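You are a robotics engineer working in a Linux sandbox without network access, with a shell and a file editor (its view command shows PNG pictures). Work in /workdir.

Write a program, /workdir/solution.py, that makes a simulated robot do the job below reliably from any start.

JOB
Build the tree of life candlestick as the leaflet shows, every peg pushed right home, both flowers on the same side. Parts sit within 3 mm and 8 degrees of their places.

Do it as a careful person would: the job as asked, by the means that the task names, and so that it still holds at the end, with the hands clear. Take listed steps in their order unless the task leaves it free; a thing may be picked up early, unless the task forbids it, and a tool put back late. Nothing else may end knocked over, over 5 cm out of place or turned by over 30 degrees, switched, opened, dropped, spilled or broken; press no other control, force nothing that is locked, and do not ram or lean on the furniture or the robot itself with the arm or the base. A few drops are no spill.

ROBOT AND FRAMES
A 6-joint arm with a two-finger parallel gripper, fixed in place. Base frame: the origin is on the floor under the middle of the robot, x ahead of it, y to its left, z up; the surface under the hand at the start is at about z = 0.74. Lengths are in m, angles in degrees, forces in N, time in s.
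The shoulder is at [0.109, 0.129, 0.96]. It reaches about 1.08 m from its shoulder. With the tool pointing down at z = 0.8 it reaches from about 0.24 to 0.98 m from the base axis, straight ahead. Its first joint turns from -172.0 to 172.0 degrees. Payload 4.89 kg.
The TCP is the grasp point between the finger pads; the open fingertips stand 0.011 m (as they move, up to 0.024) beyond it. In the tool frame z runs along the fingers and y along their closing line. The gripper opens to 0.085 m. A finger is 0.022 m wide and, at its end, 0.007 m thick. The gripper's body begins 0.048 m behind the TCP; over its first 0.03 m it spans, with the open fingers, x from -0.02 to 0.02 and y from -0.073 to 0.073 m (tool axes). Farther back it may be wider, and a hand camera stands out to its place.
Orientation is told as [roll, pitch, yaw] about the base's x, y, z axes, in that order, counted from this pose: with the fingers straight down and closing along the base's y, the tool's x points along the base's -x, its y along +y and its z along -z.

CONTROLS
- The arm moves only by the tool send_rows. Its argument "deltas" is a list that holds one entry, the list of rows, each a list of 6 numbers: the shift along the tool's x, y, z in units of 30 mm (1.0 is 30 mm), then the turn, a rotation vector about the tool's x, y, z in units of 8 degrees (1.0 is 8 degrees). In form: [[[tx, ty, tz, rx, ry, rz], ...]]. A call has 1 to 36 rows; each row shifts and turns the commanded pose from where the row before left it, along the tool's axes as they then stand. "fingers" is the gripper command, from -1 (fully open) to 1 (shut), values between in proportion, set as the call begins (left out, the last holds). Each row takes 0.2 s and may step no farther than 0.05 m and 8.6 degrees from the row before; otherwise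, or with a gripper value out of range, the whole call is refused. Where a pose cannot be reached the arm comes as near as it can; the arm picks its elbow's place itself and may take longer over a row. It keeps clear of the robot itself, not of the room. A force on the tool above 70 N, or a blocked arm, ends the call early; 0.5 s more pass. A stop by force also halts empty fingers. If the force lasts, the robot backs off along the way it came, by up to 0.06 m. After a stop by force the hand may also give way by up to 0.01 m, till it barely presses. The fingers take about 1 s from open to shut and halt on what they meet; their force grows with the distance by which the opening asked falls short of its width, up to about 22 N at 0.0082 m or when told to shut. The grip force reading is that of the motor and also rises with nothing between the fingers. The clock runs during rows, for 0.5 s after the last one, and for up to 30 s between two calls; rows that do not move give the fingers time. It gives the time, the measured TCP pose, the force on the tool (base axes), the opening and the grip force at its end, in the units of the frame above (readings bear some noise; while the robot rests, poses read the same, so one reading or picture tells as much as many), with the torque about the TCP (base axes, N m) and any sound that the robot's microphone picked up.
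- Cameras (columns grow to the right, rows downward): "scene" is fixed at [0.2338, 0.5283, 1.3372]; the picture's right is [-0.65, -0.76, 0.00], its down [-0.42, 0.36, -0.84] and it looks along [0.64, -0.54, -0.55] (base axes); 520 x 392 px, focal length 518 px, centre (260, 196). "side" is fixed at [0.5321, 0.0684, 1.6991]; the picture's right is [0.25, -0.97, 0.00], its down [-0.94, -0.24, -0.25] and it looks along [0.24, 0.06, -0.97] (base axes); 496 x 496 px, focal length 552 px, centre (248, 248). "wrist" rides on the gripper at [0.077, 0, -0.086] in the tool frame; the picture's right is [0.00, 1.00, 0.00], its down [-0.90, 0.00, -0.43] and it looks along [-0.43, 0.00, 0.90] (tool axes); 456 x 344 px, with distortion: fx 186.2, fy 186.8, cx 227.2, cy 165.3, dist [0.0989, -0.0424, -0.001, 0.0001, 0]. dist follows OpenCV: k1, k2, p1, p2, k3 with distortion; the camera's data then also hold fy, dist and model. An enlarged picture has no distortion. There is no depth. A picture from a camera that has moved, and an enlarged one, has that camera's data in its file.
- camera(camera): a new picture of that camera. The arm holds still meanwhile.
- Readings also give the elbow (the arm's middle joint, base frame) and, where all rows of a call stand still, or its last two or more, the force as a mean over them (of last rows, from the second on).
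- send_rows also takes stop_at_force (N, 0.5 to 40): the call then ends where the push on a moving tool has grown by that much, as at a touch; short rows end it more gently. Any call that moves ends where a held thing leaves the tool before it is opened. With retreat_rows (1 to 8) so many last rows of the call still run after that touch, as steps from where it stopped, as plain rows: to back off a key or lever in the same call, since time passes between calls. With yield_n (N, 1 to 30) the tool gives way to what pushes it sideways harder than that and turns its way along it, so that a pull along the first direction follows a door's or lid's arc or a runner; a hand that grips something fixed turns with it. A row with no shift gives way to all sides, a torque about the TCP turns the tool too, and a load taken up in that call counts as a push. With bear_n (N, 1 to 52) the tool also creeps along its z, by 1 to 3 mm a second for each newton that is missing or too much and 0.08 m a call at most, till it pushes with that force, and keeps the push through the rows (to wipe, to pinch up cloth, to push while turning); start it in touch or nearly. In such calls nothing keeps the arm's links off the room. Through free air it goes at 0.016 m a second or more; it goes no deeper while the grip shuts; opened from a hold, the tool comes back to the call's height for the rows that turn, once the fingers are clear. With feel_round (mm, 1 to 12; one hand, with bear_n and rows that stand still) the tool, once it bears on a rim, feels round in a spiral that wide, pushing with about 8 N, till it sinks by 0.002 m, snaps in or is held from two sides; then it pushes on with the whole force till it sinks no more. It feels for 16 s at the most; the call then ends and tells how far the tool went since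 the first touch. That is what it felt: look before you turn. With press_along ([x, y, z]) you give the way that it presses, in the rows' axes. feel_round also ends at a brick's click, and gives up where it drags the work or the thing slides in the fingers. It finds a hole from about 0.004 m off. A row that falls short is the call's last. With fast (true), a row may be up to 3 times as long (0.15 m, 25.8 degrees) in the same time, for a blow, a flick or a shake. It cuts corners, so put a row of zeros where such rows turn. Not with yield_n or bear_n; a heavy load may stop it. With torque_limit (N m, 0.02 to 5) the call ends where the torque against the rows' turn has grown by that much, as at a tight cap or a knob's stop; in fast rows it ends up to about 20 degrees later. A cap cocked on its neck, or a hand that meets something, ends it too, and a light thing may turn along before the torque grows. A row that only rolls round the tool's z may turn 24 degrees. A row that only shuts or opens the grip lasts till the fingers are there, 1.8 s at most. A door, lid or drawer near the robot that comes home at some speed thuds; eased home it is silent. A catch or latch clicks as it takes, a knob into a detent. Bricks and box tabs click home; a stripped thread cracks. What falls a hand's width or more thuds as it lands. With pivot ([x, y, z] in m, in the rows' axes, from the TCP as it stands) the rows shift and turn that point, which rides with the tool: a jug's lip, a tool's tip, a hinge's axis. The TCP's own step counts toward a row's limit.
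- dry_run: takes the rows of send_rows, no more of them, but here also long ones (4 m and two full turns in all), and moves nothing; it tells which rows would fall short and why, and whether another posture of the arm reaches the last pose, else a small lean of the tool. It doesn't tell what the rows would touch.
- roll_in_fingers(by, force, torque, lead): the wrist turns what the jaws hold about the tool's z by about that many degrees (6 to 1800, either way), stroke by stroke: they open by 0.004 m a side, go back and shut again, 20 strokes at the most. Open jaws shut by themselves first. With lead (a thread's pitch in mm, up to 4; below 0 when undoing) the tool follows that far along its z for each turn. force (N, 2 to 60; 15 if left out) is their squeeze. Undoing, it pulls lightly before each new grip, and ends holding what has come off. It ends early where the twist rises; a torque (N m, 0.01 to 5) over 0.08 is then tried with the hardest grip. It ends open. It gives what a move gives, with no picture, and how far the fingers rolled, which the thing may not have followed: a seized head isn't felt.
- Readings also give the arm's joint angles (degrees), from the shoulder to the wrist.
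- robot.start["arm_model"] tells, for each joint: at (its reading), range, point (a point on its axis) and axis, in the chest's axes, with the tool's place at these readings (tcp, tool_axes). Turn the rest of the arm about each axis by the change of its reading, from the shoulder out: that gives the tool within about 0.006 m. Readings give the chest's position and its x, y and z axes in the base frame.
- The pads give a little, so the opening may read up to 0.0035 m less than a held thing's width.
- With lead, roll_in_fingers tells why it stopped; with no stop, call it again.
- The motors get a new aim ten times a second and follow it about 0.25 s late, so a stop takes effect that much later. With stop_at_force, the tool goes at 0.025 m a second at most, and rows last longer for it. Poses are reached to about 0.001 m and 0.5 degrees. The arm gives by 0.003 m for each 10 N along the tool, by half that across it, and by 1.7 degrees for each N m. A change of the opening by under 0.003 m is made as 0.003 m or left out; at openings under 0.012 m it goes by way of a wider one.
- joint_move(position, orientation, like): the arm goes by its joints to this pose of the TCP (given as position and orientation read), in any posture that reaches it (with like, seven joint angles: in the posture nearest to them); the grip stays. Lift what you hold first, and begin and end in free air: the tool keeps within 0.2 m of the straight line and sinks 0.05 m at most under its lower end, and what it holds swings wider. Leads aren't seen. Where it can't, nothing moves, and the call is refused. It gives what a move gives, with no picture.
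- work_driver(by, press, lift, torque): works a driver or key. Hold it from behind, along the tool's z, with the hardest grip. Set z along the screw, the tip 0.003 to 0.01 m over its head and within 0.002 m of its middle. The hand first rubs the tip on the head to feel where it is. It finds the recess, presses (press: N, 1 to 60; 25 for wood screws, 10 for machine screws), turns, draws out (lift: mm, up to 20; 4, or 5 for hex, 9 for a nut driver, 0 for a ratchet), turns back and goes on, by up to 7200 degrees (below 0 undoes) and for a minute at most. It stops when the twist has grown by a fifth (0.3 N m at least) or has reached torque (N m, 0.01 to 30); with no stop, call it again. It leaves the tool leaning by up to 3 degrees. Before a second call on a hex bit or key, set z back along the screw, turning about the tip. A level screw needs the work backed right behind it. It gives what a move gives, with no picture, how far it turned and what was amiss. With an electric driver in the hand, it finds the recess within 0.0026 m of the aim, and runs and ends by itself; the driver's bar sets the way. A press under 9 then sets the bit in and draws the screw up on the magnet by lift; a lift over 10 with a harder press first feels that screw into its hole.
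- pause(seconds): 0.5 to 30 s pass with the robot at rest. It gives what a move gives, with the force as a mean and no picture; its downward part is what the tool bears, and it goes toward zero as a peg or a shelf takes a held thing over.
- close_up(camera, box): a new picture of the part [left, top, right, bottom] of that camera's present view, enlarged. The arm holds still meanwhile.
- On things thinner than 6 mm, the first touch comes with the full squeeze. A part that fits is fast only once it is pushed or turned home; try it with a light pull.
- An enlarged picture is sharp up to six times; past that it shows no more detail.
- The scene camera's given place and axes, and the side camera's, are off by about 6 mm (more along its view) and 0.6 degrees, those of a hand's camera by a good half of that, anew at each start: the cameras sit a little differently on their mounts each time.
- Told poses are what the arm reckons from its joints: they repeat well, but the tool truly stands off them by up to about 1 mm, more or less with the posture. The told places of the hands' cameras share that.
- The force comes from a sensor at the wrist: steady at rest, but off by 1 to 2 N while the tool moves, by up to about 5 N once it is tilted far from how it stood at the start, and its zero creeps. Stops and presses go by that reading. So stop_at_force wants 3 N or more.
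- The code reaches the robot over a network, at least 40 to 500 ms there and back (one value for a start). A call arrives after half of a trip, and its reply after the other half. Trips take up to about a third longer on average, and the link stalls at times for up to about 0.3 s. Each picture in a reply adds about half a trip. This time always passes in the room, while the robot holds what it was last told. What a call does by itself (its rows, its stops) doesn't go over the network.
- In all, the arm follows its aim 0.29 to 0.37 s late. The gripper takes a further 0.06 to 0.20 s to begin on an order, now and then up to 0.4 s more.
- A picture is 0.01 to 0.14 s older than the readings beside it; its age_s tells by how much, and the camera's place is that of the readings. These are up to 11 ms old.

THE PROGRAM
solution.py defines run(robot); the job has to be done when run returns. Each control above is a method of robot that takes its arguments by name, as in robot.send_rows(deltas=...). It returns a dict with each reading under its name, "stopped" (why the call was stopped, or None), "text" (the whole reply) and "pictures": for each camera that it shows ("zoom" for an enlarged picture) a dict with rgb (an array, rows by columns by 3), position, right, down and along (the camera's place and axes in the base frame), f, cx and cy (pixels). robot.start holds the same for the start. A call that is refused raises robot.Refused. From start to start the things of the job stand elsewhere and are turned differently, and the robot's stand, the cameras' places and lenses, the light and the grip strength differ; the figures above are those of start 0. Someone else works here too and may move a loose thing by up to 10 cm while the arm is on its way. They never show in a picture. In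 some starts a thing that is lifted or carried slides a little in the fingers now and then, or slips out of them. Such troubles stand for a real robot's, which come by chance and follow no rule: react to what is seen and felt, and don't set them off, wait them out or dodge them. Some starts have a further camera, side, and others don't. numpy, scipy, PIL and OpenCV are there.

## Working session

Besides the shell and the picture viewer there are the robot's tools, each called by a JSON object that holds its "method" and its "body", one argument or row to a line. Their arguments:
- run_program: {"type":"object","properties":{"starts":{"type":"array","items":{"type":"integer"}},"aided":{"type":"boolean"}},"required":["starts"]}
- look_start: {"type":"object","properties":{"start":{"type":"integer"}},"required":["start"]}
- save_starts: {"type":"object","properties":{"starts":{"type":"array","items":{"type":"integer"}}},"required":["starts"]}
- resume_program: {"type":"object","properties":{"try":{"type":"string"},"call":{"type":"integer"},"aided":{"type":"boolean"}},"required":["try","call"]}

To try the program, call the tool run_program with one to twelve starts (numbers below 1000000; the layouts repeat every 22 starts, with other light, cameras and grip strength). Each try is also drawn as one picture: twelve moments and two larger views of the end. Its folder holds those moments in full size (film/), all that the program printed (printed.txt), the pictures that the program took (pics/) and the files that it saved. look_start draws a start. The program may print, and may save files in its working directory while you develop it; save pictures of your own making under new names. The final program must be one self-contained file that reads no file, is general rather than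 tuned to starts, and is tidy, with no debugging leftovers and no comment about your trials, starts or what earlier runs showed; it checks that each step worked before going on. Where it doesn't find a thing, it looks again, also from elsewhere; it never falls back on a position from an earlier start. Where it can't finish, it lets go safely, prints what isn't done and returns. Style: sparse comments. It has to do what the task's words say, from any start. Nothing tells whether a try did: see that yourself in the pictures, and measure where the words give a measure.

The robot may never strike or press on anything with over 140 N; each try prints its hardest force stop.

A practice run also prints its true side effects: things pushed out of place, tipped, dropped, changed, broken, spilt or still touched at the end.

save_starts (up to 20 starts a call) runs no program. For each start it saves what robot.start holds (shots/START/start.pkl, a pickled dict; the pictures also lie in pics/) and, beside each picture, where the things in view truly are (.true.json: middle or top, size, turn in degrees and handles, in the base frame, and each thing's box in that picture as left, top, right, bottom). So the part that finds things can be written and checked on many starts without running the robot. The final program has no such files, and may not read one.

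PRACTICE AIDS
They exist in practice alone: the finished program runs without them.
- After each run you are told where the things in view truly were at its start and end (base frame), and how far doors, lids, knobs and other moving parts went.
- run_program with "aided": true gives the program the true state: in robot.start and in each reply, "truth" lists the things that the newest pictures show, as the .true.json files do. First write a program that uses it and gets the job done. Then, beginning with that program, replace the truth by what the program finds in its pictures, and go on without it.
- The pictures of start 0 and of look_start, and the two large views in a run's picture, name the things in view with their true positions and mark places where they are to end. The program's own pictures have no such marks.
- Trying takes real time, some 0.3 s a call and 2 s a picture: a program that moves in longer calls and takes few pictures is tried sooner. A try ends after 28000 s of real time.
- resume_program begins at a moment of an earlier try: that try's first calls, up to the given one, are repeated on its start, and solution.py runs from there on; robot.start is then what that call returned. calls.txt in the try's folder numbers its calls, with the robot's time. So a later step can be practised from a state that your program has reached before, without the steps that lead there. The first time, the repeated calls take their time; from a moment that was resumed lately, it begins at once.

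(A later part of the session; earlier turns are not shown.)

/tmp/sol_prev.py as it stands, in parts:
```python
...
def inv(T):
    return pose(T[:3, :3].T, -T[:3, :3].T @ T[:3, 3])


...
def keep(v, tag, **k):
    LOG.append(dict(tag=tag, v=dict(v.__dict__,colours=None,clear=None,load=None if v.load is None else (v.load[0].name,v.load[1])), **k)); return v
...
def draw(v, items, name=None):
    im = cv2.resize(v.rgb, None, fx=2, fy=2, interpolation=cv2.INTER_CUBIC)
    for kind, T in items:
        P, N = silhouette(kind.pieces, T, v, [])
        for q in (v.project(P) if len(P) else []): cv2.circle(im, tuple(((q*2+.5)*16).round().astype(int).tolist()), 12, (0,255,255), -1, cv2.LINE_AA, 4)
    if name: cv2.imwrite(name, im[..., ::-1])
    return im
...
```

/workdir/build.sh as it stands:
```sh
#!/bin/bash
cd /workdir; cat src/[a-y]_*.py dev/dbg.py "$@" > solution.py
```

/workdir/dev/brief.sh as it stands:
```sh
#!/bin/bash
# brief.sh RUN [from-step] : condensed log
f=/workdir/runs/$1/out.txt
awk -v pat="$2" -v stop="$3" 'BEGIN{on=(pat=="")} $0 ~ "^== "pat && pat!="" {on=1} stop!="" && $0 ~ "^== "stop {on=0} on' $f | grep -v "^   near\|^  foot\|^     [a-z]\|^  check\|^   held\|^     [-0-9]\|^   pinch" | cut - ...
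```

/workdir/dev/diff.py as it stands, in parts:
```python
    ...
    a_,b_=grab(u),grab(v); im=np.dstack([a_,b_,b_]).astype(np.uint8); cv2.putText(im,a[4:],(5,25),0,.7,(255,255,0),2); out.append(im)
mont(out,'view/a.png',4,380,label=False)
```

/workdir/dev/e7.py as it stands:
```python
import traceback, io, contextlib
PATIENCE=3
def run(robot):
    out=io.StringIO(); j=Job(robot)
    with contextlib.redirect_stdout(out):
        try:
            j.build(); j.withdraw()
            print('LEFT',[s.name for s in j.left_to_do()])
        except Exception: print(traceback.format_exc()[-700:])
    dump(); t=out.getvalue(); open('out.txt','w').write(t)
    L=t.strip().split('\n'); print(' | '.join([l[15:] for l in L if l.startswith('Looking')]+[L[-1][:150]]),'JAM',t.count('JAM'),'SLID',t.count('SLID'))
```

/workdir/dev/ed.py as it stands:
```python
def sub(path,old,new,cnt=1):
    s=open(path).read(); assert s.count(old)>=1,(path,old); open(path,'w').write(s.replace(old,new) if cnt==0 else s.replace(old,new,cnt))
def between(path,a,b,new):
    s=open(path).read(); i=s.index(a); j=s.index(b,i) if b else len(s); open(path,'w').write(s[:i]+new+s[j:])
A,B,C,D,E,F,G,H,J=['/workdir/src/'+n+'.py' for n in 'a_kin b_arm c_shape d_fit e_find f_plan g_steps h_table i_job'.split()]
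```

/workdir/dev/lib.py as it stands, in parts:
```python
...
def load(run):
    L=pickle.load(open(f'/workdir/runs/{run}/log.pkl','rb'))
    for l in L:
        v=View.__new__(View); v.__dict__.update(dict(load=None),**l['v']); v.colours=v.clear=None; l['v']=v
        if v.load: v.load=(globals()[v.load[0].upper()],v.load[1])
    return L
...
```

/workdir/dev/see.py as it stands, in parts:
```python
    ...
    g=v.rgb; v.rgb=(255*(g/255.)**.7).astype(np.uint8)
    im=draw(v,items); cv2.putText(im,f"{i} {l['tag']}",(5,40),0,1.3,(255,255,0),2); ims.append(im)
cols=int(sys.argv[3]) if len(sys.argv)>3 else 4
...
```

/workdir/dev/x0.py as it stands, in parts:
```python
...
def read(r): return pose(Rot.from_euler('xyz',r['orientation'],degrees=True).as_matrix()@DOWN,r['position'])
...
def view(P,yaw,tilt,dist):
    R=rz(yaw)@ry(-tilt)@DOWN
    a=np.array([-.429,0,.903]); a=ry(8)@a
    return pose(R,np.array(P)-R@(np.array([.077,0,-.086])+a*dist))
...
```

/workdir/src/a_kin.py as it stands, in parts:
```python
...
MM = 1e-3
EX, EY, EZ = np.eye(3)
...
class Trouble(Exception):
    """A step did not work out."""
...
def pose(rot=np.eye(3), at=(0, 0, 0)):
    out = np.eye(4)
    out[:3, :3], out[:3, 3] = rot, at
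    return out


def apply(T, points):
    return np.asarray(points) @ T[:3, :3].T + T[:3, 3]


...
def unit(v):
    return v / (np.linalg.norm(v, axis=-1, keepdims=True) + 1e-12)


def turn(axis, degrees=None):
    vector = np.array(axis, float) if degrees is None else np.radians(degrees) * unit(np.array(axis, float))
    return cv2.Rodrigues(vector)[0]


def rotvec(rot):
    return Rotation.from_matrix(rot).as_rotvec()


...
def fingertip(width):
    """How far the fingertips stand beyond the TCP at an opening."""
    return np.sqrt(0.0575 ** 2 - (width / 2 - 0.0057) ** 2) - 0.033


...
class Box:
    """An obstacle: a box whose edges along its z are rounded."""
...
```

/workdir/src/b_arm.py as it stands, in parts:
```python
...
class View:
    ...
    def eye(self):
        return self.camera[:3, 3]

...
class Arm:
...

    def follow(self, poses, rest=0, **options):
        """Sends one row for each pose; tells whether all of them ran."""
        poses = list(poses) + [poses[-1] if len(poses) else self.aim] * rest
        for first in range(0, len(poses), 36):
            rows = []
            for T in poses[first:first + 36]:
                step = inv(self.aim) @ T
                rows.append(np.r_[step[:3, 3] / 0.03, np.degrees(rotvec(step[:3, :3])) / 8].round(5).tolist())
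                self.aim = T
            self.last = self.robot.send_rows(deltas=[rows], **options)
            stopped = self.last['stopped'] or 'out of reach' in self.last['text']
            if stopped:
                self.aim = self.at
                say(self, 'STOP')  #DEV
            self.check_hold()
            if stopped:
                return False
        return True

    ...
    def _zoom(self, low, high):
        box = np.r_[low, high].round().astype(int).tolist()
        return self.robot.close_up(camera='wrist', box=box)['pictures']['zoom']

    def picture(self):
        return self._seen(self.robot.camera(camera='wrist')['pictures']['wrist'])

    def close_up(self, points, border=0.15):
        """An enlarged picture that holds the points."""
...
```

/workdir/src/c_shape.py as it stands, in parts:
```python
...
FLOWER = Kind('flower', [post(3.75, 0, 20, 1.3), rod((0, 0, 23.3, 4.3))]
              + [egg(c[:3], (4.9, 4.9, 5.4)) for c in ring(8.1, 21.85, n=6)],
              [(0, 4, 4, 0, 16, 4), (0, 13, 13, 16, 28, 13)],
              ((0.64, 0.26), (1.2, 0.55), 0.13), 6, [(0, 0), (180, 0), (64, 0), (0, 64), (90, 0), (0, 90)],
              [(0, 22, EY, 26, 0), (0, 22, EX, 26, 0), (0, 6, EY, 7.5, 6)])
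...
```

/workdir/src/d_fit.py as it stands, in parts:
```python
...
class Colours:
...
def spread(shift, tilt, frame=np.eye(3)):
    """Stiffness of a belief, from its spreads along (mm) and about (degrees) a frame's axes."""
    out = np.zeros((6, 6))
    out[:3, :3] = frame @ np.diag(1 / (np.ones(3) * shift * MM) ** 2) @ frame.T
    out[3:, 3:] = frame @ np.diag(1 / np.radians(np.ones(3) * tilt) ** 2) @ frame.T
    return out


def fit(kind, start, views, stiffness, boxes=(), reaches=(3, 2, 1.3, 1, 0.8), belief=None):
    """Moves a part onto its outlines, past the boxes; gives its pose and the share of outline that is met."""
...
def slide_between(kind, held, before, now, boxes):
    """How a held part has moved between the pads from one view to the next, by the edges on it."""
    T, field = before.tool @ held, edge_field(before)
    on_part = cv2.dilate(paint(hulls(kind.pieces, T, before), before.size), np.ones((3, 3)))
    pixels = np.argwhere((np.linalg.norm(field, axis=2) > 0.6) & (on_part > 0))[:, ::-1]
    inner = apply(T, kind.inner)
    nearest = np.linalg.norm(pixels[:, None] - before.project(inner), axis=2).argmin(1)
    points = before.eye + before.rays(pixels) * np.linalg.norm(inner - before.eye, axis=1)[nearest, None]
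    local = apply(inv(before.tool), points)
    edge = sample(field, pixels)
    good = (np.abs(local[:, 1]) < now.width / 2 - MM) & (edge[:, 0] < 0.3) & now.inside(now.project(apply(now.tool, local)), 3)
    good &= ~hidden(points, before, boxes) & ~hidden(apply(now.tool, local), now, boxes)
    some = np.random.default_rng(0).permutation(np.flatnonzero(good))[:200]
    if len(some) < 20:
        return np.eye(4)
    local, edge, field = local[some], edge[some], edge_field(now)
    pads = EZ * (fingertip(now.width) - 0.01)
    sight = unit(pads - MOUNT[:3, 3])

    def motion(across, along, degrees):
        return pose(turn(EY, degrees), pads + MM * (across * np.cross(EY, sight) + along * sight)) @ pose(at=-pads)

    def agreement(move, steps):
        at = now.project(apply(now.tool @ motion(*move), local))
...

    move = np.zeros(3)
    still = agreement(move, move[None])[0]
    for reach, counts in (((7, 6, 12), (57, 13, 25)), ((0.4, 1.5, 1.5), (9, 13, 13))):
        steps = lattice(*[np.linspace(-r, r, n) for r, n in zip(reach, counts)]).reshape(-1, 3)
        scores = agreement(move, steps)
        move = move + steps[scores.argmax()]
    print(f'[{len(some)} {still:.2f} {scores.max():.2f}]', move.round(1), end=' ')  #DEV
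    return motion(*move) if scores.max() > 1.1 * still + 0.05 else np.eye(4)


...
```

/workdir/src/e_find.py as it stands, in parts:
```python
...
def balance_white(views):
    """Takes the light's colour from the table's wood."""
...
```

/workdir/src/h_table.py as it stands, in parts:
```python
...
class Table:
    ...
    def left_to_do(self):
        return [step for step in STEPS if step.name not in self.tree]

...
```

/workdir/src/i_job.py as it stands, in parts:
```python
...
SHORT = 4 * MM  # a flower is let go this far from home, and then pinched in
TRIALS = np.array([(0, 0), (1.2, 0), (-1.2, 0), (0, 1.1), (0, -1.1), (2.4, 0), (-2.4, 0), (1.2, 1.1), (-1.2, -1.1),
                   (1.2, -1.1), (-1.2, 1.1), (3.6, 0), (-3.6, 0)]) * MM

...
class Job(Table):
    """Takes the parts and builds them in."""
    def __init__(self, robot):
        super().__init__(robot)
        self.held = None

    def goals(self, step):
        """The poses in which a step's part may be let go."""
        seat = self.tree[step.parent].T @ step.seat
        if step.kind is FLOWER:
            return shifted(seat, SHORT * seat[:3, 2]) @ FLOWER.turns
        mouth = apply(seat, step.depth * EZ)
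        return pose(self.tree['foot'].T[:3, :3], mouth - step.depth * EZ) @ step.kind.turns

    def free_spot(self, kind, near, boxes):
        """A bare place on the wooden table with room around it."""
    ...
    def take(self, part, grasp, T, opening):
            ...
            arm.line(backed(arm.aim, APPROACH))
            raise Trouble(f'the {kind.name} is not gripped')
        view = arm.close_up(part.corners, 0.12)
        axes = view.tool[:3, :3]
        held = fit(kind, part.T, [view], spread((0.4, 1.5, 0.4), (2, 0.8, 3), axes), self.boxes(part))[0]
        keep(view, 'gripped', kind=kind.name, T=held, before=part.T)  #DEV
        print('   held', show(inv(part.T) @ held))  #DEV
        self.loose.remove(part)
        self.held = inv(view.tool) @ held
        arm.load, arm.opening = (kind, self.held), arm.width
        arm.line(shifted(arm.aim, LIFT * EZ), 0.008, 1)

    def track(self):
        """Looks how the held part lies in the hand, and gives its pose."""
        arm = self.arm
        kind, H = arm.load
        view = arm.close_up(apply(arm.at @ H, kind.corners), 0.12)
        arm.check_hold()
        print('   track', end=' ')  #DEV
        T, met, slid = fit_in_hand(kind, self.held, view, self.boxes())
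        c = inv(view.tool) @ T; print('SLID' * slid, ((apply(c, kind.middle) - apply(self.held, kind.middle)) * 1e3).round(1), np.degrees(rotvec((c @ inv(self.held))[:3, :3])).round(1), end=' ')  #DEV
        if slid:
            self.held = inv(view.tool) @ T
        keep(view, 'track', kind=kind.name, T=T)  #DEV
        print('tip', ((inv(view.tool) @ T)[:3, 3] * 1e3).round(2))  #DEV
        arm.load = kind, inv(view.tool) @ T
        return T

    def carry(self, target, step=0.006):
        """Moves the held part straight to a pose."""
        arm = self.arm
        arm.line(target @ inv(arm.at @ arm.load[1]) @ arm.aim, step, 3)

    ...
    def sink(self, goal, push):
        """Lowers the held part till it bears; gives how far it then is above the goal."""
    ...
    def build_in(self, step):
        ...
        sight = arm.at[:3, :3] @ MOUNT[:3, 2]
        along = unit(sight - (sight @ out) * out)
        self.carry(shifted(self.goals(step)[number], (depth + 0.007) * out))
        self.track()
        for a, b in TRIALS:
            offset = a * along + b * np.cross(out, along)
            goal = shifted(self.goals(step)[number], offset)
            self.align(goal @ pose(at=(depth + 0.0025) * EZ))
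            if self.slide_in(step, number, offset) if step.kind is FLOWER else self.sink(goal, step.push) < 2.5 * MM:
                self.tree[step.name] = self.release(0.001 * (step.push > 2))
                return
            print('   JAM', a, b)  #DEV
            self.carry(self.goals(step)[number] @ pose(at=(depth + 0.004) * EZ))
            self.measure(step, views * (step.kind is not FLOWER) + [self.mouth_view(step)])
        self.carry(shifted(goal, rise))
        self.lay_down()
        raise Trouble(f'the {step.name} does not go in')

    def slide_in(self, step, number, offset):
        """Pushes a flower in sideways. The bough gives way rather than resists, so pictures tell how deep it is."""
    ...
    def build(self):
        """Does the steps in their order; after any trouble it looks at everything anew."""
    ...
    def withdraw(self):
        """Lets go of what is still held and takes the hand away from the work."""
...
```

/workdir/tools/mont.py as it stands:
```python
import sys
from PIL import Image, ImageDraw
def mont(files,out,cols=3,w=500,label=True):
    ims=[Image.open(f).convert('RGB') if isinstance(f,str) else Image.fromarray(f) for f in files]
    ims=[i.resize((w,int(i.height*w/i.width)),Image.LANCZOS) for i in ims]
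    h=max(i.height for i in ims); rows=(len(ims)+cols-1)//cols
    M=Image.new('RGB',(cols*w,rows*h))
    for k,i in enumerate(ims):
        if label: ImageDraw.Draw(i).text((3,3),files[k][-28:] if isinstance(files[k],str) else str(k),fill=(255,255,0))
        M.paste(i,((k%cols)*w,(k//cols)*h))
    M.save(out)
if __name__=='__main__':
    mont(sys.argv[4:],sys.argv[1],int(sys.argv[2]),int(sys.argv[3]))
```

```bash
cd /workdir && cat > /tmp/e.py <<'EOF'
exec(open('/workdir/dev/ed.py').read())
sub(D,"""    if len(some) < 20:
        return np.eye(4)
""","""    if len(some) < 20:
        return None
""")
sub(D,'''from one view to the next, by the edges on it."""''','''from one view to the next, by the edges on it; None if it has not."""''')
sub(D,"""    return motion(*move) if scores.max() > 1.1 * still + 0.05 else np.eye(4)
""","""    return motion(*move) if scores.max() > 1.1 * still + 0.05 else None


def fit_in_hand(kind, held, before, now, boxes):
    \"\"\"A held part's pose in the tool frame: as it is to be remembered, and as it seems in this view.\"\"\"
    def fitted(start, shift, tilt, reaches):
        T, met = fit(kind, now.tool @ start, [now], spread(shift, tilt, now.tool[:3, :3]), boxes, reaches)
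        return inv(now.tool) @ T, met

    boxes = [Box(box.T, box.half + 1.5 * MM, box.rounding) for box in boxes]
    slide = slide_between(kind, held, before, now, boxes)
    if slide is not None:
        options = [fitted(start, (0.8, 0.6, 1.2), (1, 2, 1), (2, 1.5, 1, 0.8)) for start in (slide @ held, held)]
        print('SLID', f'{options[0][1]:.2f} {options[1][1]:.2f}', end=' ')  #DEV
        held = options[int(options[1][1] > options[0][1] + 0.05)][0]
    seen, met = fitted(held, (0.2, 0.6, 0.2), (1, 0.4, 1), (1.5, 1, 0.8))
    print(f'met {met:.2f}', end=' ')  #DEV
    if met < 0.5:
        found, better = fitted(held, (2, 0.6, 2), (1, 3, 1), (5, 3.5, 2, 1.3, 1, 0.8))
        if better > met + 0.2:
            print(f'LOOSE {better:.2f}', end=' ')  #DEV
            return found, found
    return held, seen
""")
between(J,"        T, met, slid = fit_in_hand","    def carry","""        was = self.held  #DEV
        self.held, seen = fit_in_hand(kind, self.held, self.last_look, view, self.boxes())
        print(((apply(seen, kind.middle) - apply(was, kind.middle)) * 1e3).round(1), np.degrees(rotvec((seen @ inv(was))[:3, :3])).round(1), 'tip', (seen[:3, 3] * 1e3).round(2))  #DEV
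        keep(view, 'track', kind=kind.name, T=view.tool @ seen)  #DEV
        self.last_look, arm.load = view, (kind, seen)
        return view.tool @ seen

""")
sub(J,"        self.held = None\n","        self.held = self.last_look = None\n")
sub(J,"        self.held = inv(view.tool) @ held\n","        self.held, self.last_look = inv(view.tool) @ held, view\n")
sub(J,"(0, 0), (1.2, 0), (-1.2, 0), (0, 1.1), (0, -1.1), (2.4, 0), (-2.4, 0), (1.2, 1.1), (-1.2, -1.1),","(0, 0), (-1.2, 0), (1.2, 0), (0, 1.1), (0, -1.1), (-2.4, 0), (2.4, 0), (1.2, 1.1), (-1.2, -1.1),")
sub(J,"(3.6, 0), (-3.6, 0)","(-3.6, 0), (3.6, 0)")
sub(J,"""            if self.slide_in(step, number, offset) if step.kind is FLOWER else self.sink(goal, step.push) < 2.5 * MM:
""","""            if step.kind is FLOWER:
                entered = self.slide_in(step, number, offset)
            else:
                entered = self.sink(goal, step.push) < np.clip(depth / 3, 3 * MM, 5 * MM)
            if entered:
""")
EOF
python3 /tmp/e.py
cat > dev/t_slide.py <<'EOF'
exec(open('/workdir/dev/lib.py').read())
import io,contextlib
for run in sys.argv[1:]:
    L=load(run)[:220]; boxes=[]; balance_white([l['v'] for l in L if l['tag']=='pan'][:4])
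    for i,l in enumerate(L):
        v=l['v']; tag=l['tag']
        if tag=='tree': boxes=[b for n,T in l['tree'].items() for b in globals()[n.split()[-1].upper()].boxes(T)]
        if tag=='gripped': kind=globals()[l['kind'].upper()]; held=inv(v.tool)@l['T']; ref=v; n=0; print(f'\n{run} {i} {kind.name}',(held[:3,3]*1e3).round(1),end=': ')
        if tag=='track':
            n+=1; o=io.StringIO(); t=time.time()
            with contextlib.redirect_stdout(o): held,seen=fit_in_hand(kind,held,ref,v,boxes)
            ref=v; s=o.getvalue(); old=(inv(v.tool)@l['T'])[:3,3]*1e3
            if 'SLID' in s or 'LOOSE' in s: print(f'\n     {i}',s,(seen[:3,3]*1e3).round(1),'old',old.round(1),end=' ')
            elif n in(2,4): print(s[-5:],(seen[:3,3]*1e3-old).round(1),end=' ')
print(time.time()-t)
EOF
python3 dev/t_slide.py 023_start2 023_start5 023_start0 022_start3 017_start8
```

```text
023_start2 15 trunk [12.6 -0.4 80.5]: 
     16 [200 0.13 0.34] [ 4.4  1.5 -3.2] SLID 1.00 0.98 met 1.00  [11.8 -0.1 83.9] old [12.2 -0.3 83. ] 
     20 [200 0.24 0.40] [ 2.2  1.5 -0.2] SLID 0.99 1.00 met 0.99  [12.8 -0.2 85.5] old [12.7 -0.2 85.9] 1.00  [ 0.1 -0.  -0.4] 
023_start2 32 bough [-5.3  0.3 31.4]: 
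     33 [200 0.11 0.24] [1.4 4.5 0.2] SLID 1.00 0.96 met 1.00  [-6.8  0.3 36. ] old [-6.7  0.3 35.7] 1.00  [-0.1 -0.   0.3] 1.00  [-0.1 -0.   0.3] 
023_start2 47 flower [18.3  0.  38.7]: 0.98  [0. 0. 0.] 0.98  [0. 0. 0.] 
023_start5 15 trunk [12.3  0.2 80.6]: 
     16 [200 0.15 0.38] [ 2.2  2.2 -0.5] SLID 0.98 0.96 met 0.99  [12.2 -0.3 84. ] old [12.8 -0.3 82.5] 1.00  [-0.5  0.   1.4] 1.00  [-0.5  0.   1.5] 
023_start5 30 bough [-4.8  0.  30.6]: 0.99  [0. 0. 0.] 0.99  [0. 0. 0.] 
023_start5 45 flower [20.8 -0.2 37.3]: 0.72  [-0.2  0.1  1.3] 0.69  [-0.2  0.1  1.3] 
023_start5 69 flower [25.9 -0.3 31.2]: 0.97  [0. 0. 0.] 0.97  [0. 0. 0.] 
023_start5 100 wreath [ 9.  -0.3 57. ]: 0.95  [0. 0. 0.] 0.95  [0. 0. 0.] 
023_start5 115 socket [ 3.6  0.1 37. ]: 0.96  [0.1 0.1 0. ] 0.00  [-0.   0.3 -0. ] 
023_start5 131 socket [ 6.3  0.1 36.3]: 0.96  [0. 0. 0.] 0.95  [0. 0. 0.] 
023_start5 146 candle [12.2 -0.5 48. ]: 1.00  [ 1.1 -0.   0.1] 1.00  [ 7.3 -0.5 -5.8] 
023_start5 169 candle [12.4 -0.3 47.9]: 0.97  [ 0.4 -0.  -0.4] 0.95  [ 0.4 -0.  -0.3] 
023_start5 186 bird [ 3.4 -0.1 37.9]: 
     191 [200 0.05 0.15] [ 2.8 -1.  -1.5] SLID 0.88 0.69 met 0.79  [ 5.3  0.3 39.4] old [-2.2 -0.2 37.6] 0.90  [ 7.1  0.2 -3.9] 
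023_start0 15 trunk [11.7  0.5 80. ]: 1.00  [0. 0. 0.] 0.99  [0. 0. 0.] 
023_start0 32 bough [-5.   0.2 30.9]: 0.99  [0. 0. 0.] 0.98  [0. 0. 0.] 
023_start0 48 flower [19.  -0.1 35.3]: 0.90  [0. 0. 0.] 0.89  [0. 0. 0.] 
023_start0 78 flower [19.2 -0.1 35.1]: 0.87  [0. 0. 0.] 0.86  [0. 0. 0.] 
023_start0 102 wreath [ 8.7 -0.3 56.9]: 0.95  [0. 0. 0.] 0.94  [0. 0. 0.] 
023_start0 126 socket [ 6.7 -0.  35.6]: 0.97  [0. 0. 0.] 0.97  [0. 0. 0.] 
023_start0 143 socket [9.4 0.5 9.9]: 
023_start0 150 socket [ 4.2 -0.2 34.8]: 0.94  [0. 0. 0.] 0.93  [0. 0. 0.] 
023_start0 166 candle [12.4 -0.1 48.1]: 0.99  [0.2 0.1 0.3] 0.97  [0.3 0.  0.3] 
023_start0 190 candle [27.4 -0.5 41.7]: 0.58  [ 1.4 -0.4  6.7] 
     196 [200 0.19 0.26] [-1.2  0.8  5.2] SLID 0.63 0.67 met 0.67  [27.7 -0.5 37.8] old [26.1 -0.1 35.4] 0.68  [-1.3 -0.3  9.4] 
023_start0 206 bird [ 3.5  0.1 38.5]: 0.93  [ 0.2 -0.1  0.1] 0.95  [-1.  -0.1  0.3] 
022_start3 15 trunk [10.9  0.7 80.4]: 1.00  [ 0.1 -0.1  0. ] 1.00  [0.2 0.  0. ] 
022_start3 32 bough [-4.8  0.4 30.6]: 0.95  [-0.2 -0.  -0. ] 0.96  [-0.2 -0.   0. ] 
022_start3 47 flower [18.8  0.3 33.9]: 0.90  [ 0.5 -0.1  0.3] 0.87  [ 0.5 -0.   0.3] 
022_start3 68 flower [20.8  0.2 36.4]: 0.94  [0.6 0.  0.4] 0.93  [0.6 0.  0.3] 
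022_start3 87 wreath [ 9.3  0.2 55.5]: 
     88 [200 0.18 0.30] [ 0.5 -0.8 -3.8] SLID 0.91 0.91 met 0.91  [ 6.8  0.2 57.4] old [ 8.9  0.2 55.5] 0.92  [-2.2 -0.1  1.8] 0.90  [-2.1  0.1  1.8] 
022_start3 125 socket [ 6.4  0.2 35.5]: 
     126 [200 0.09 0.27] [-0.4 -2.8 -1.2] SLID 0.98 1.00 met 0.98  [ 7.4  0.2 33.6] old [ 6.3  0.2 34.5] 0.99  [ 1.1  0.1 -0.9] 1.00  [ 1.2  0.1 -0.9] 
022_start3 154 socket [-3.8  0.2  1.3]: 0.93  [ 0.   0.1 -0. ] 
022_start3 163 socket [0.  0.3 0.6]: 0.91  [ 0.  -0.1 -0. ] 
022_start3 172 socket [-0.3  0.2  1. ]: 0.89  [ 0. -0.  0.] 
022_start3 181 socket [0.4 0.1 0.8]: 0.95  [ 0. -0. -0.] 
022_start3 196 socket [0.1 0.2 1.2]: 
     197 [200 0.03 0.13] [-0.8  0.8  0.2] SLID 0.96 0.93 met 0.97  [-0.9  0.3  1.4] old [-0.2  0.3  0.9] 0.92  [-0.5 -0.1  0.9] 
022_start3 205 socket [-0.6  0.1  1.1]: 0.94  [ 0.  0. -0.] 
022_start3 214 socket [-0.1  0.5  1.3]: 0.88  [ 0.  -0.1  0. ] 
017_start8 15 trunk [11.3 -0.4 80.5]: 1.00  [ 0.2 -0.1  0. ] 1.00  [0.3 0.  0. ] 
017_start8 36 bough [ 4.3  0.2 30.5]: 
     37 [200 0.09 0.30] [3.4 0.  0. ] SLID 1.00 0.98 met 1.00  [ 6.7  0.  33.7] old [ 5.6  0.1 33.6] 0.99  [ 1.  -0.1  0.1] 0.99  [ 1.  -0.1  0.1] 
017_start8 66 flower [21.  -0.4 36.4]: 0.93  [ 0.7 -0.1  0.4] 0.94  [ 0.7 -0.1  0.4] 
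017_start8 89 flower [27.  -0.4 27.1]: 0.96  [ 0.6 -0.   0.4] 0.94  [ 0.5 -0.   0.4] 0.16218876838684082
```

```bash
cd /workdir && W=140 dev/brief.sh 023_start5 "left candle" | cut -c1-140 | head -90
```

```text
== left candle 736.8
  locate [815.2 -24.  749.9] z[ 0.  -0.1] yaw 4.7 met 1.00 moved [-0.8613 -1.3789  1.6492]
  grasp [-5.   0.  49.6] z[19.6  0. ] yaw 180.0 lean 20 open 31 tool [811.5 -20.9 799.5] z[ 14.9 -12.6] yaw 139.7
   grip t=765.1 [811.4 -22.  799.2] aim-at [ 1.2 -1.8 -1.7] F [-0.5 -1.1  1. ] M [0.18, 0.0, 0.1] w 0.0128 28.6  
   track met 1.00 seem 0.51 [0.2 0.2 0.1] [-0.3  0.8  0.1] tip [12.51 -0.13 48.02]
   parent met 0.99 [-0.1  0.6  0.5] z[-0.3 -0.9] yaw 1.7
   track met 0.98 seem 0.67 [-0.2  0.2  0.1] [-0.3 -1.4  0.1] SLID tip [11.25 -0.09 48.33]
   track met 1.00 seem 0.95 [0.2 0.  0.4] [0.  2.2 0. ] SLID tip [12.52 -0.08 48.28]
   track met 0.80 seem 13.26 [ 4.1 -0.1  3.7] [ -0.2 -22.   -0. ] SLID tip [ 4.97 -0.05 54.03]
   miss [ 9.1  0.5 -3. ] z[-21.1  -0. ] yaw -0.1
   track met 0.90 seem 3.04 [ 0.1 -0.4  1. ] [-1.5  6.7  0.2] SLID tip [ 8.68  0.35 54.82]
   miss [-3.7  0.  -0.6] z[ 6.3 -1.7] yaw 0.2
   track met 0.88 seem 0.70 [ 0.2  0.2 -0.4] [ 0.8  0.1 -0. ] SLID tip [ 8.97  0.11 54.4 ]
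   miss [-0.5  0.3  0.5] z[0.4 0.9] yaw -0.0
   JAM 0.0 0.0
   parent met 0.99 [ 0.  -0.  -0.1] z[-0.2 -0.1] yaw 0.4
   track met 0.84 seem 2.76 [-1.   0.1 -1. ] [ 0.2  3.2 -0.1] SLID tip [ 9.65  0.07 53.21]
   miss [-0.3 -0.5  1.1] z[3.2 0.2] yaw -0.0
   track met 0.88 seem 4.69 [-1.7  0.3 -1.9] [ 0.9  6.1 -0.2] SLID tip [11.19 -0.07 50.67]
   miss [-1.9 -0.1  2. ] z[6.2 0.7] yaw 0.0
   track met 1.00 seem 3.48 [-2.1 -0.1 -1.2] [-0.2  5.1  0.1] SLID tip [11.67 -0.07 48.68]
   miss [-0.7  0.8  2.3] z[ 4.8 -0.3] yaw -0.0
== right candle 845.7
  locate [774.2   7.6 750.4] z[-0. -0.] yaw -2.6 met 1.05 moved [ 0.5821 -6.5534  2.0862]
  grasp [-5.   0.  49.6] z[19.6  0. ] yaw 180.0 lean 20 open 31 tool [776.8  11.8 800. ] z[-10.5 -16.5] yaw 57.4
   grip t=876.4 [777.4  11.2 799.3] aim-at [-0.6 -1.8 -1.6] F [ 0.7 -0.2 -1.2] M [0.01, 0.13, 0.0] w 0.0128 28.2  
   track met 0.89 seem 2.77 [-0.2 -0.5  2.1] [-1.9 -1.2  0.7] SLID tip [11.56  0.23 50.18]
   parent met 1.00 [0.1 0.2 0.2] z[-0.1 -0.7] yaw 0.4
   track met 0.96 seem 2.67 [-0.4  0.6 -1.2] [ 1.6  2.3 -0.6] SLID tip [12.41 -0.16 48.61]
   track met 0.89 seem 1.52 [ 0.4 -0.3  0.5] [-0.8 -1.8  0.3] SLID tip [11.89  0.01 49.48]
   track met 0.99 seem 1.47 [-0.2  0.3 -0.7] [ 0.7  1.5 -0.3] SLID tip [12.48 -0.06 48.48]
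   miss [-1.  -0.1  0.6] z[1.5 0.9] yaw -0.1
   track met 0.99 seem 0.14 [-0.   0.  -0.1] [0.1 0.1 0. ] tip [12.47 -0.06 48.45]
   miss [-0.4  0.2  1.3] z[0.5 0.5] yaw -0.1
   track met 0.99 seem 0.16 [ 0.1  0.1 -0.1] [ 0.1 -0.  -0. ] tip [12.49 -0.04 48.48]
   miss [-0.1  0.5 -0.1] z[0.2 0.2] yaw 0.4
== bird 936.3
  locate [ 827.5 -133.4  740.9] z[0.1 0. ] yaw 143.9 met 1.00 moved [-0.3463 -0.4765  0.8276]
  grasp [ 3.2  0.  38.2] z[-9.9  0. ] yaw 0.0 lean 10 open 34 tool [ 825.  -131.5  779.1] z[ 7.9 -5.9] yaw 143.9
   grip t=964.9 [ 825.4 -131.5  778.5] aim-at [ 1.2 -2.1 -2.3] F [ 0.1 -0.7  0.8] M [0.11, 0.02, 0.04] w 0.016 27.5  
   track met 0.87 seem 1.45 [-1.6 -0.1  1.3] [ -0.2 -13.3  -0.6] SLID tip [-2.32 -0.14 39.48]
   parent met 0.93 [ 0.4  0.4 -0.2] z[-0.4 -0.1] yaw -0.1
   track met 0.79 seem 0.84 [ 0.9 -0.2 -1.8] [-0.8 -2.5  0.4] SLID tip [-2.18 -0.17 37.58]
   track met 0.89 seem 3.30 [0.7 0.2 3.9] [ 0.8  7.4 -0.4] SLID tip [ 0.88 -0.29 41.55]
   track met 0.89 seem 0.31 [-1.4  0.   1.7] [ 0.1 -3.8 -0.5] SLID tip [-1.78 -0.2  43.25]
   miss [-3.3  0.3 -2.2] z[ 4.1 -0.1] yaw 0.7
   track met 0.86 seem 0.52 [-1.2  0.1  1.3] [-0.5  1.6 -0.2] tip [-1.84 -0.08 43.21]
   miss [ 0.4 -0.3  0.1] z[-0.1  0.1] yaw -0.2
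   track met 0.91 seem 0.48 [-1.1  0.1  1.3] [-0.5  1.8 -0.2] tip [-1.83 -0.07 43.21]
   miss [-0.1 -0.4  0.1] z[ 0.3 -0.1] yaw -0.1
   JAM 0.0 0.0
   parent met 0.93 [-0.   0.  -0.1] z[-0. -0.] yaw 0.1
   track met 0.91 seem 0.49 [-1.1  0.1  1.2] [-0.7  1.6 -0.1] tip [-1.83 -0.08 43.21]
   miss [ 0.5 -0.2 -0.2] z[-0.1 -0. ] yaw -0.2
   track met 0.90 seem 0.33 [-0.6  0.1  0.7] [-0.5  1.9 -0.1] tip [-1.83 -0.07 43.21]
   miss [-0.8  0.5 -0.3] z[ 0.7 -0.3] yaw -0.2
   track met 0.91 seem 0.48 [-1.1  0.1  1.3] [-0.4  1.7 -0.2] tip [-1.83 -0.15 43.21]
   miss [0.2 0.1 0.1] z[-0.3 -0.1] yaw -0.1
LEFT []
```

```bash
cd /workdir && cat > dev/t_hand.py <<'EOF'
exec(open('/workdir/dev/lib.py').read())
import io,contextlib
run=sys.argv[1]; a,b=int(sys.argv[2]),int(sys.argv[3])
L=load(run); boxes=[]; balance_white([l['v'] for l in L if l['tag']=='pan'][:4]); ims=[]
for i,l in enumerate(L[:b+1]):
    v=l['v']; tag=l['tag']
    if tag=='tree': boxes=[b for n,T in l['tree'].items() for b in globals()[n.split()[-1].upper()].boxes(T)]
    if i<a: continue
    if tag=='gripped': kind=globals()[l['kind'].upper()]; seen=held=inv(v.tool)@l['T']; ref=v
    elif tag=='track': held,seen=fit_in_hand(kind,held,ref,v,boxes); ref=v; print(i,(seen[:3,3]*1e3).round(1),np.degrees(rotvec((seen@inv(L[a]['T'])@L[a]['v'].tool)[:3,:3])).round(1))
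    else: continue
    g=v.rgb; v.rgb=(255*(g/255.)**.7).astype(np.uint8); im=draw(v,[(kind,v.tool@seen)]); v.rgb=g
    cv2.putText(im,f"{i} {l['tag']}",(5,40),0,1.3,(255,255,0),2); ims.append(im)
mont(ims[:6],'view/a.png',3,500,label=False)
EOF
python3 dev/t_hand.py 023_start5 186 200
```

```text
[200 0.17 0.18] [ 0.   0.5 -0.2] met 0.96 187 [ 3.5 -0.1 38. ] [ 0.1 -0.1  0.1]
[200 0.05 0.15] [ 2.8 -1.  -1.5] SLID 0.88 0.69 met 0.79 191 [ 5.3  0.3 39.4] [-0.2 -2.3  1. ]
[200 0.39 0.40] [ 0.   0.  -0.2] met 0.89 192 [ 5.2  0.  39.3] [-0.  -2.3  0.8]
[200 0.39 0.40] [ 0.   0.2 -0.2] met 0.90 193 [ 5.3 -0.  39.4] [ 0.  -2.3  0.8]
[200 0.33 0.33] [0.  0.2 0. ] met 0.82 194 [ 5.3  0.4 39.4] [-0.5 -2.2  1.2]
[200 0.48 0.48] [0. 0. 0.] met 0.83 195 [ 5.3  0.2 39.4] [-0.2 -2.2  0.8]
[200 0.48 0.48] [0. 0. 0.] met 0.82 199 [ 5.3  0.1 39.3] [-0.1 -2.3  0.8]
[200 0.49 0.49] [0. 0. 0.] met 0.88 200 [ 5.3  0.1 39.4] [-0.3 -2.3  0.7]
```

View /workdir/view/a.png

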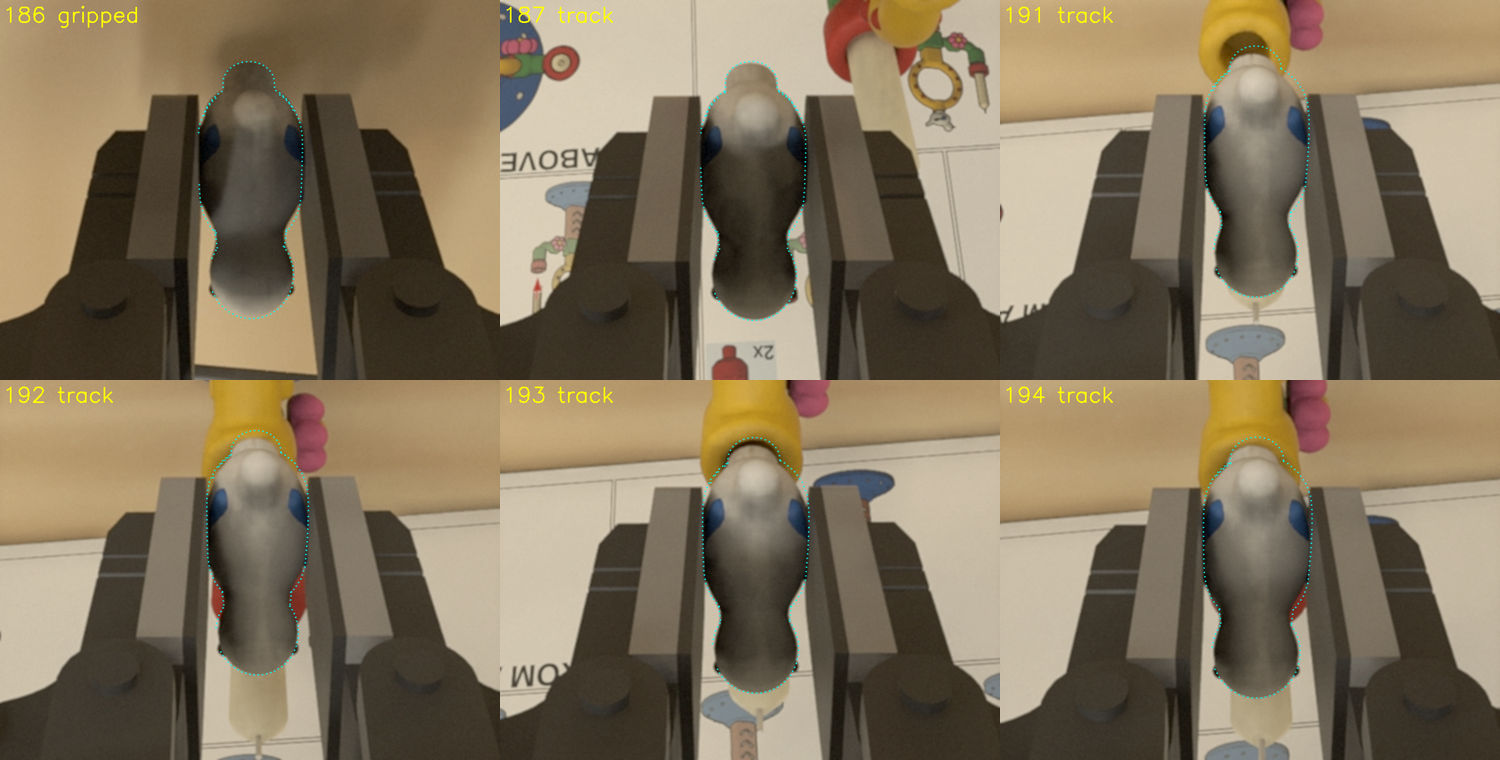

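```bash
cd /workdir && cat > dev/t_grav.py <<'EOF'
exec(open('/workdir/dev/lib.py').read())
cache={}
for a in sys.argv[1:]:
    run,i,j=a.split(':'); i=int(i); j=int(j)
    if run not in cache: cache={run:load(run)}; balance_white([l['v'] for l in cache[run] if l['tag']=='pan'][:4])
    L=cache[run]; u,v=L[i]['v'],L[j]['v']; kind=globals()[L[i]['kind'].upper()]; held=inv(u.tool)@L[i]['T']
    boxes=[]
    for l in L[:i]:
        if l['tag']=='tree': boxes=[b for n,T in l['tree'].items() for b in globals()[n.split()[-1].upper()].boxes(T)]
    g=unit(-v.tool[2,:3]*[1,0,1]); fr=np.c_[np.cross(EY,g),EY,g]; pads=EZ*(fingertip(v.width)-.01)
    print(a,kind.name,'g',g.round(2),unit(-u.tool[2,:3]).round(2))
    for lab,vv in (('ref',u),('now',v)):
      res=[]
      for s in (0,3,6):
        for th in (-8,0,8):
            M=pose(turn(EY,th),pads+s*MM*g)@pose(at=-pads)
            T,met=fit(kind,vv.tool@M@held,[vv],spread((1,.6,3),(1,6,1),vv.tool[:3,:3]@fr),boxes,(2.5,2,1.3,1,.8,.6),belief=vv.tool@held)
            D=inv(vv.tool)@T@inv(held); res.append((met,(fr.T@(apply(D,pads)-pads)*1e3).round(1),np.degrees(rotvec(D[:3,:3]))[1].round(1),((inv(vv.tool)@T)[:3,3]*1e3).round(1)))
      res.sort(key=lambda r:-r[0])
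      for r in res[:1 if lab=='ref' else 3]: print('   ',lab,f'{r[0]:.2f}',*r[1:])
EOF
python3 dev/t_grav.py 023_start5:186:191 023_start5:186:194 023_start5:15:16 023_start2:15:16 023_start2:32:33 017_start8:36:37 022_start3:87:88 022_start3:125:126 022_start3:196:197 023_start5:45:46
```

```text
023_start5:186:191 bird g [-0.06  0.    1.  ] [ 0.17 -0.    0.99]
    ref 1.00 [ 0.4 -0.   0.2] -1.3 [ 3.2 -0.1 38.2]
    now 0.99 [0.6 0.  4.2] -3.8 [ 2.2 -0.1 42.2]
    now 0.98 [0.6 0.  4.2] -3.8 [ 2.2 -0.1 42.3]
    now 0.98 [0.7 0.  4.2] -3.9 [ 2.2 -0.1 42.2]
023_start5:186:194 bird g [-0.04  0.    1.  ] [ 0.17 -0.    0.99]
    ref 1.00 [ 0.4 -0.   0.2] -1.3 [ 3.2 -0.1 38.2]
    now 0.98 [ 0.6 -0.   4.1] -3.9 [ 2.2 -0.1 42.2]
    now 0.97 [0.6 0.  4.1] -4.0 [ 2.2 -0.1 42.2]
    now 0.97 [ 0.6 -0.   4.1] -4.0 [ 2.2 -0.1 42.2]
023_start5:15:16 trunk g [0.18 0.   0.98] [0.18 0.   0.98]
    ref 1.00 [-0.1  0.   0. ] 0.2 [12.4  0.2 80.6]
    now 0.98 [-0.1  0.2  1.8] 0.3 [12.9 -0.2 82.4]
    now 0.98 [-0.1  0.2  1.9] 0.2 [12.8 -0.2 82.5]
    now 0.98 [-0.1  0.2  1.8] 0.3 [12.9 -0.2 82.3]
023_start2:15:16 trunk g [ 0.18 -0.    0.98] [ 0.18 -0.    0.98]
    ref 1.00 [-0.1 -0.   0.4] -0.0 [12.6 -0.4 80.9]
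    now 1.00 [0.1 0.1 1.9] -0.3 [12.7 -0.4 82.5]
    now 1.00 [0.1 0.1 2.2] -0.5 [12.5 -0.4 82.7]
    now 1.00 [0.  0.1 1.6] -0.0 [12.9 -0.3 82. ]
023_start2:32:33 bough g [-0.34  0.    0.94] [-0.34  0.    0.94]
    ref 1.00 [-0.  -0.1 -0.3] -0.5 [-5.3  0.3 31.1]
    now 1.00 [-0.1 -0.1  4.4] 0.4 [-6.8  0.3 35.6]
    now 1.00 [-0.1 -0.   4.4] 0.5 [-6.7  0.3 35.5]
    now 1.00 [-0.1 -0.1  4.5] 0.5 [-6.7  0.3 35.7]
017_start8:36:37 bough g [0.34 0.   0.94] [0.34 0.   0.94]
    ref 1.00 [ 0.5 -0.   0.7] -0.2 [ 5.   0.1 31.1]
    now 1.00 [0.7 0.1 4. ] 0.1 [ 6.4  0.2 34.1]
    now 1.00 [0.8 0.1 4.1] 0.1 [ 6.4  0.1 34.1]
    now 1.00 [0.7 0.1 4. ] 0.1 [ 6.4  0.2 34.1]
022_start3:87:88 wreath g [ 0.18 -0.    0.98] [0.17 0.   0.98]
    ref 0.93 [-0.   0.   1.2] -0.1 [ 9.4  0.2 56.8]
    now 0.91 [0.1 0.1 1.6] -3.3 [ 6.7  0.3 57.6]
    now 0.91 [0.1 0.1 1.6] -3.4 [ 6.7  0.3 57.6]
    now 0.91 [0.1 0.1 1.6] -3.3 [ 6.7  0.3 57.6]
022_start3:125:126 socket g [ 0.35 -0.    0.94] [0.35 0.   0.94]
    ref 0.94 [ 0.3 -0.   0.6] -0.6 [ 6.7  0.3 35.9]
    now 1.00 [ 0.7  0.  -0.3] -1.9 [ 6.3  0.2 35.2]
    now 1.00 [ 0.7  0.  -0.3] -1.8 [ 6.3  0.2 35.2]
    now 1.00 [ 0.7  0.  -0.3] -1.9 [ 6.3  0.2 35.2]
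022_start3:196:197 socket g [ 0.01 -0.    1.  ] [-0.  0.  1.]
    ref 0.94 [-0.1  0.1  0.1] -0.7 [0.1 0.3 1.3]
    now 0.97 [-0.2  0.  -0.7] -0.6 [0.  0.2 0.4]
    now 0.95 [-0.2  0.  -0.8] -0.4 [-0.   0.2  0.4]
    now 0.95 [-0.1  0.  -0.8] -0.4 [0.  0.3 0.4]
023_start5:45:46 flower g [-0.76  0.    0.65] [ 0.64 -0.    0.77]
    ref 0.59 [0.  0.  1.5] 1.8 [20.5 -0.1 37.6]
    now 0.74 [-0.4 -0.1  0.1] 0.2 [20.6 -0.4 36.9]
    now 0.74 [-0.4 -0.1  0.2] 0.4 [20.6 -0.4 36.9]
    now 0.74 [-0.4 -0.1  0.2] 0.5 [20.6 -0.4 36.9]
```

```bash
cd /workdir && cat > /tmp/e.py <<'EOF'
exec(open('/workdir/dev/ed.py').read())
between(D,"def fit_in_hand","# ---------------------------------------------------------------- the foot's dots",'''def fit_in_hand(kind, held, before, now, boxes):
    """A held part's pose in the tool frame: as it is to be remembered, and as it seems in this view."""
    boxes = [Box(box.T, box.half + 1.5 * MM, box.rounding) for box in boxes]
    tight = spread((0.2, 0.6, 0.2), (1, 0.4, 1), now.tool[:3, :3])
    T, met = fit(kind, now.tool @ held, [now], tight, boxes, (1.5, 1, 0.8))
    slide = slide_between(kind, held, before, now, boxes)
    print(f'met {met:.2f}', end=' ')  #DEV
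    if slide is None and met > 0.7:
        return held, inv(now.tool) @ T
    first, last = (-view.tool[2, :3] * [1, 0, 1] for view in (before, now))
    down, pads = unit(first + last), EZ * (fingertip(now.width) - 0.01)
    loose = spread((0.9 + 1.5 * np.linalg.norm(first - last), 0.6, 2.5), (1, 5, 1), now.tool[:3, :3] @ np.c_[np.cross(EY, down), EY, down])
    starts = [pose(turn(EY, degrees), pads + by * down) @ pose(at=-pads) for by in (0, 0.003, 0.006) for degrees in (0, -7, 7)]
    found, better = max((fit(kind, now.tool @ start @ held, [now], loose, boxes, (2.5, 2, 1.3, 1, 0.8, 0.6), now.tool @ starts[3] @ held)
                         for start in ([] if slide is None else [slide]) + starts), key=lambda result: result[1])
    print(f'loose {better:.2f}', end=' ')  #DEV
    if better > met + (0.18 if slide is None else -0.04):
        print('SLID', end=' ')  #DEV
        return (inv(now.tool) @ found,) * 2
    return held, inv(now.tool) @ T


''')
EOF
python3 /tmp/e.py; sed -i "s/'LOOSE' in s/'loose' in s/" dev/t_slide.py; python3 dev/t_slide.py 023_start2 023_start5 023_start0 022_start3 017_start8 | grep -A0 "^     " | cut -c1-150
```

```text
     16 [200 0.13 0.34] [ 4.4  1.5 -3.2] met 0.99 loose 1.00 SLID  [12.2 -0.4 83.4] old [12.2 -0.3 83. ] 
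     20 [200 0.25 0.40] [ 2.2  1.2 -0.2] met 0.95 loose 1.00 SLID  [12.6 -0.2 86.3] old [12.7 -0.2 85.9] 1.00  [-0.   0.   0.4] 
--
     33 [200 0.11 0.24] [1.4 4.5 0.2] met 0.73 loose 1.00 SLID  [-6.8  0.3 35.9] old [-6.7  0.3 35.7] 1.00  [-0.1 -0.   0.2] 1.00  [-0.1 -0.   0.2] 
--
     16 [200 0.15 0.38] [ 2.2  2.2 -0.5] met 0.98 loose 1.00 SLID  [12.7 -0.2 82.8] old [12.8 -0.3 82.5] 0.99  [-0.   0.   0.3] 0.99  [-0.   0.1  0.3]
--
     52 [200 0.50 0.50] [-0.1 -0.5  0.5] met 0.69 loose 0.66  [20.7 -0.4 37.2] old [21.  -0.5 35.9] 
--
     122 met 0.00 loose 0.00  [ 3.6  0.1 37. ] old [ 3.6 -0.2 37. ] 
     123 met 0.00 loose 0.00  [ 3.6  0.1 37. ] old [ 3.6 -0.2 37. ] 
--
     191 [200 0.05 0.15] [ 2.8 -1.  -1.5] met 0.66 loose 0.99 SLID  [ 2.2 -0.1 42.3] old [-2.2 -0.2 37.6] 0.95  [ 4.1 -0.  -0.9] 
--
     191 [140 0.19 0.25] [-0.2  1.5  1.8] met 0.56 loose 0.79 SLID  [24.6 -0.4 39.4] old [25.1 -0.2 36.8] 
     195 [49 0.43 0.48] [ 1.   2.2 -0.5] met 0.65 loose 0.79  [24.6 -0.3 39.4] old [26.  -0.1 34.9] 
     196 [200 0.24 0.27] [-0.6 -2.8 -0.5] met 0.65 loose 0.80  [24.6 -0.4 39.4] old [26.1 -0.1 35.4] 
     197 [200 0.15 0.17] [ 0.4 -1.2 -1.2] met 0.68 loose 0.80  [24.6 -0.3 39.4] old [29.  -0.1 28.4] 
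     198 [44 0.28 0.31] [-0.4  0.5  6.2] met 0.64 loose 0.81  [24.6  0.  39.4] old [28.8 -0.1 28.4] 
--
     88 [200 0.18 0.30] [ 0.5 -0.8 -3.8] met 0.61 loose 0.91 SLID  [ 6.7  0.3 57.6] old [ 8.9  0.2 55.5] 0.91  [-2.2  0.   2. ] 0.91  [-2.1  0.1  2. ]
--
     126 [200 0.09 0.27] [-0.4 -2.8 -1.2] met 0.99 loose 1.00 SLID  [ 6.1  0.2 35.5] old [ 6.3  0.2 34.5] 1.00  [-0.2  0.1  0.9] 1.00  [-0.2  0.1  1. 
--
     197 [200 0.03 0.13] [-0.8  0.8  0.2] met 0.93 loose 0.97 SLID  [-0.4  0.3  0.9] old [-0.2  0.3  0.9] 0.96  [-0.1 -0.1  0.3] 
--
     37 [200 0.09 0.30] [3.4 0.  0. ] met 0.48 loose 1.00 SLID  [ 6.4  0.2 34.3] old [ 5.6  0.1 33.6] 1.00  [ 0.8 -0.   0.6] 0.99  [ 0.8 -0.   0.6] 
```

```bash
cd /workdir && cat > /tmp/e.py <<'EOF'
exec(open('/workdir/dev/ed.py').read())
sub(B,"""            rows = []
            for T in poses[first:first + 36]:
                step = inv(self.aim) @ T
                rows.append(np.r_[step[:3, 3] / 0.03, np.degrees(rotvec(step[:3, :3])) / 8].round(5).tolist())
                self.aim = T
            self.last = self.robot.send_rows(deltas=[rows], **options)
""","""            chunk = poses[first:first + 36]
            steps = [inv(A) @ B for A, B in zip([self.aim] + chunk, chunk)]
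            rows = [np.r_[step[:3, 3] / 0.03, np.degrees(rotvec(step[:3, :3])) / 8].round(5).tolist() for step in steps]
            self.last, self.aim = self.ask('send_rows', deltas=[rows], **options), chunk[-1]
""")
sub(B,"""    def follow(self, poses""","""    def ask(self, control, **arguments):
        try:
            return getattr(self.robot, control)(**arguments)
        except self.robot.Refused as refusal:
            raise Trouble(f'{control} was refused ({refusal})') from None

    def follow(self, poses""")
sub(B,"self.robot.close_up(camera='wrist', box=box)","self.ask('close_up', camera='wrist', box=box)")
sub(B,"self.robot.camera(camera='wrist')","self.ask('camera', camera='wrist')")
EOF
python3 /tmp/e.py
cat > src/z_run.py <<'EOF'


def run(robot):
    job = Job(robot)
    job.build()
    job.withdraw()
    left = [step.name for step in job.left_to_do()]
    print(f'Not done: {", ".join(left)}.' if left else 'The candlestick is built.')
EOF
cat > final.sh <<'EOF'
#!/bin/bash
cd /workdir; cat src/[a-z]_*.py | grep -v '#DEV$' > ${1:-solution.py}
EOF
chmod +x final.sh; ./final.sh /tmp/final.py; python3 -m pyflakes /tmp/final.py 2>&1 | head; python3 -c "exec(open('/tmp/final.py').read()); print('ok')"; ./build.sh dev/e7.py; df -h /workdir | tail -1
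```

```text
python3.13: No module named pyflakes
ok
/dev/vda        252G  4.1G   78G   6% /
```

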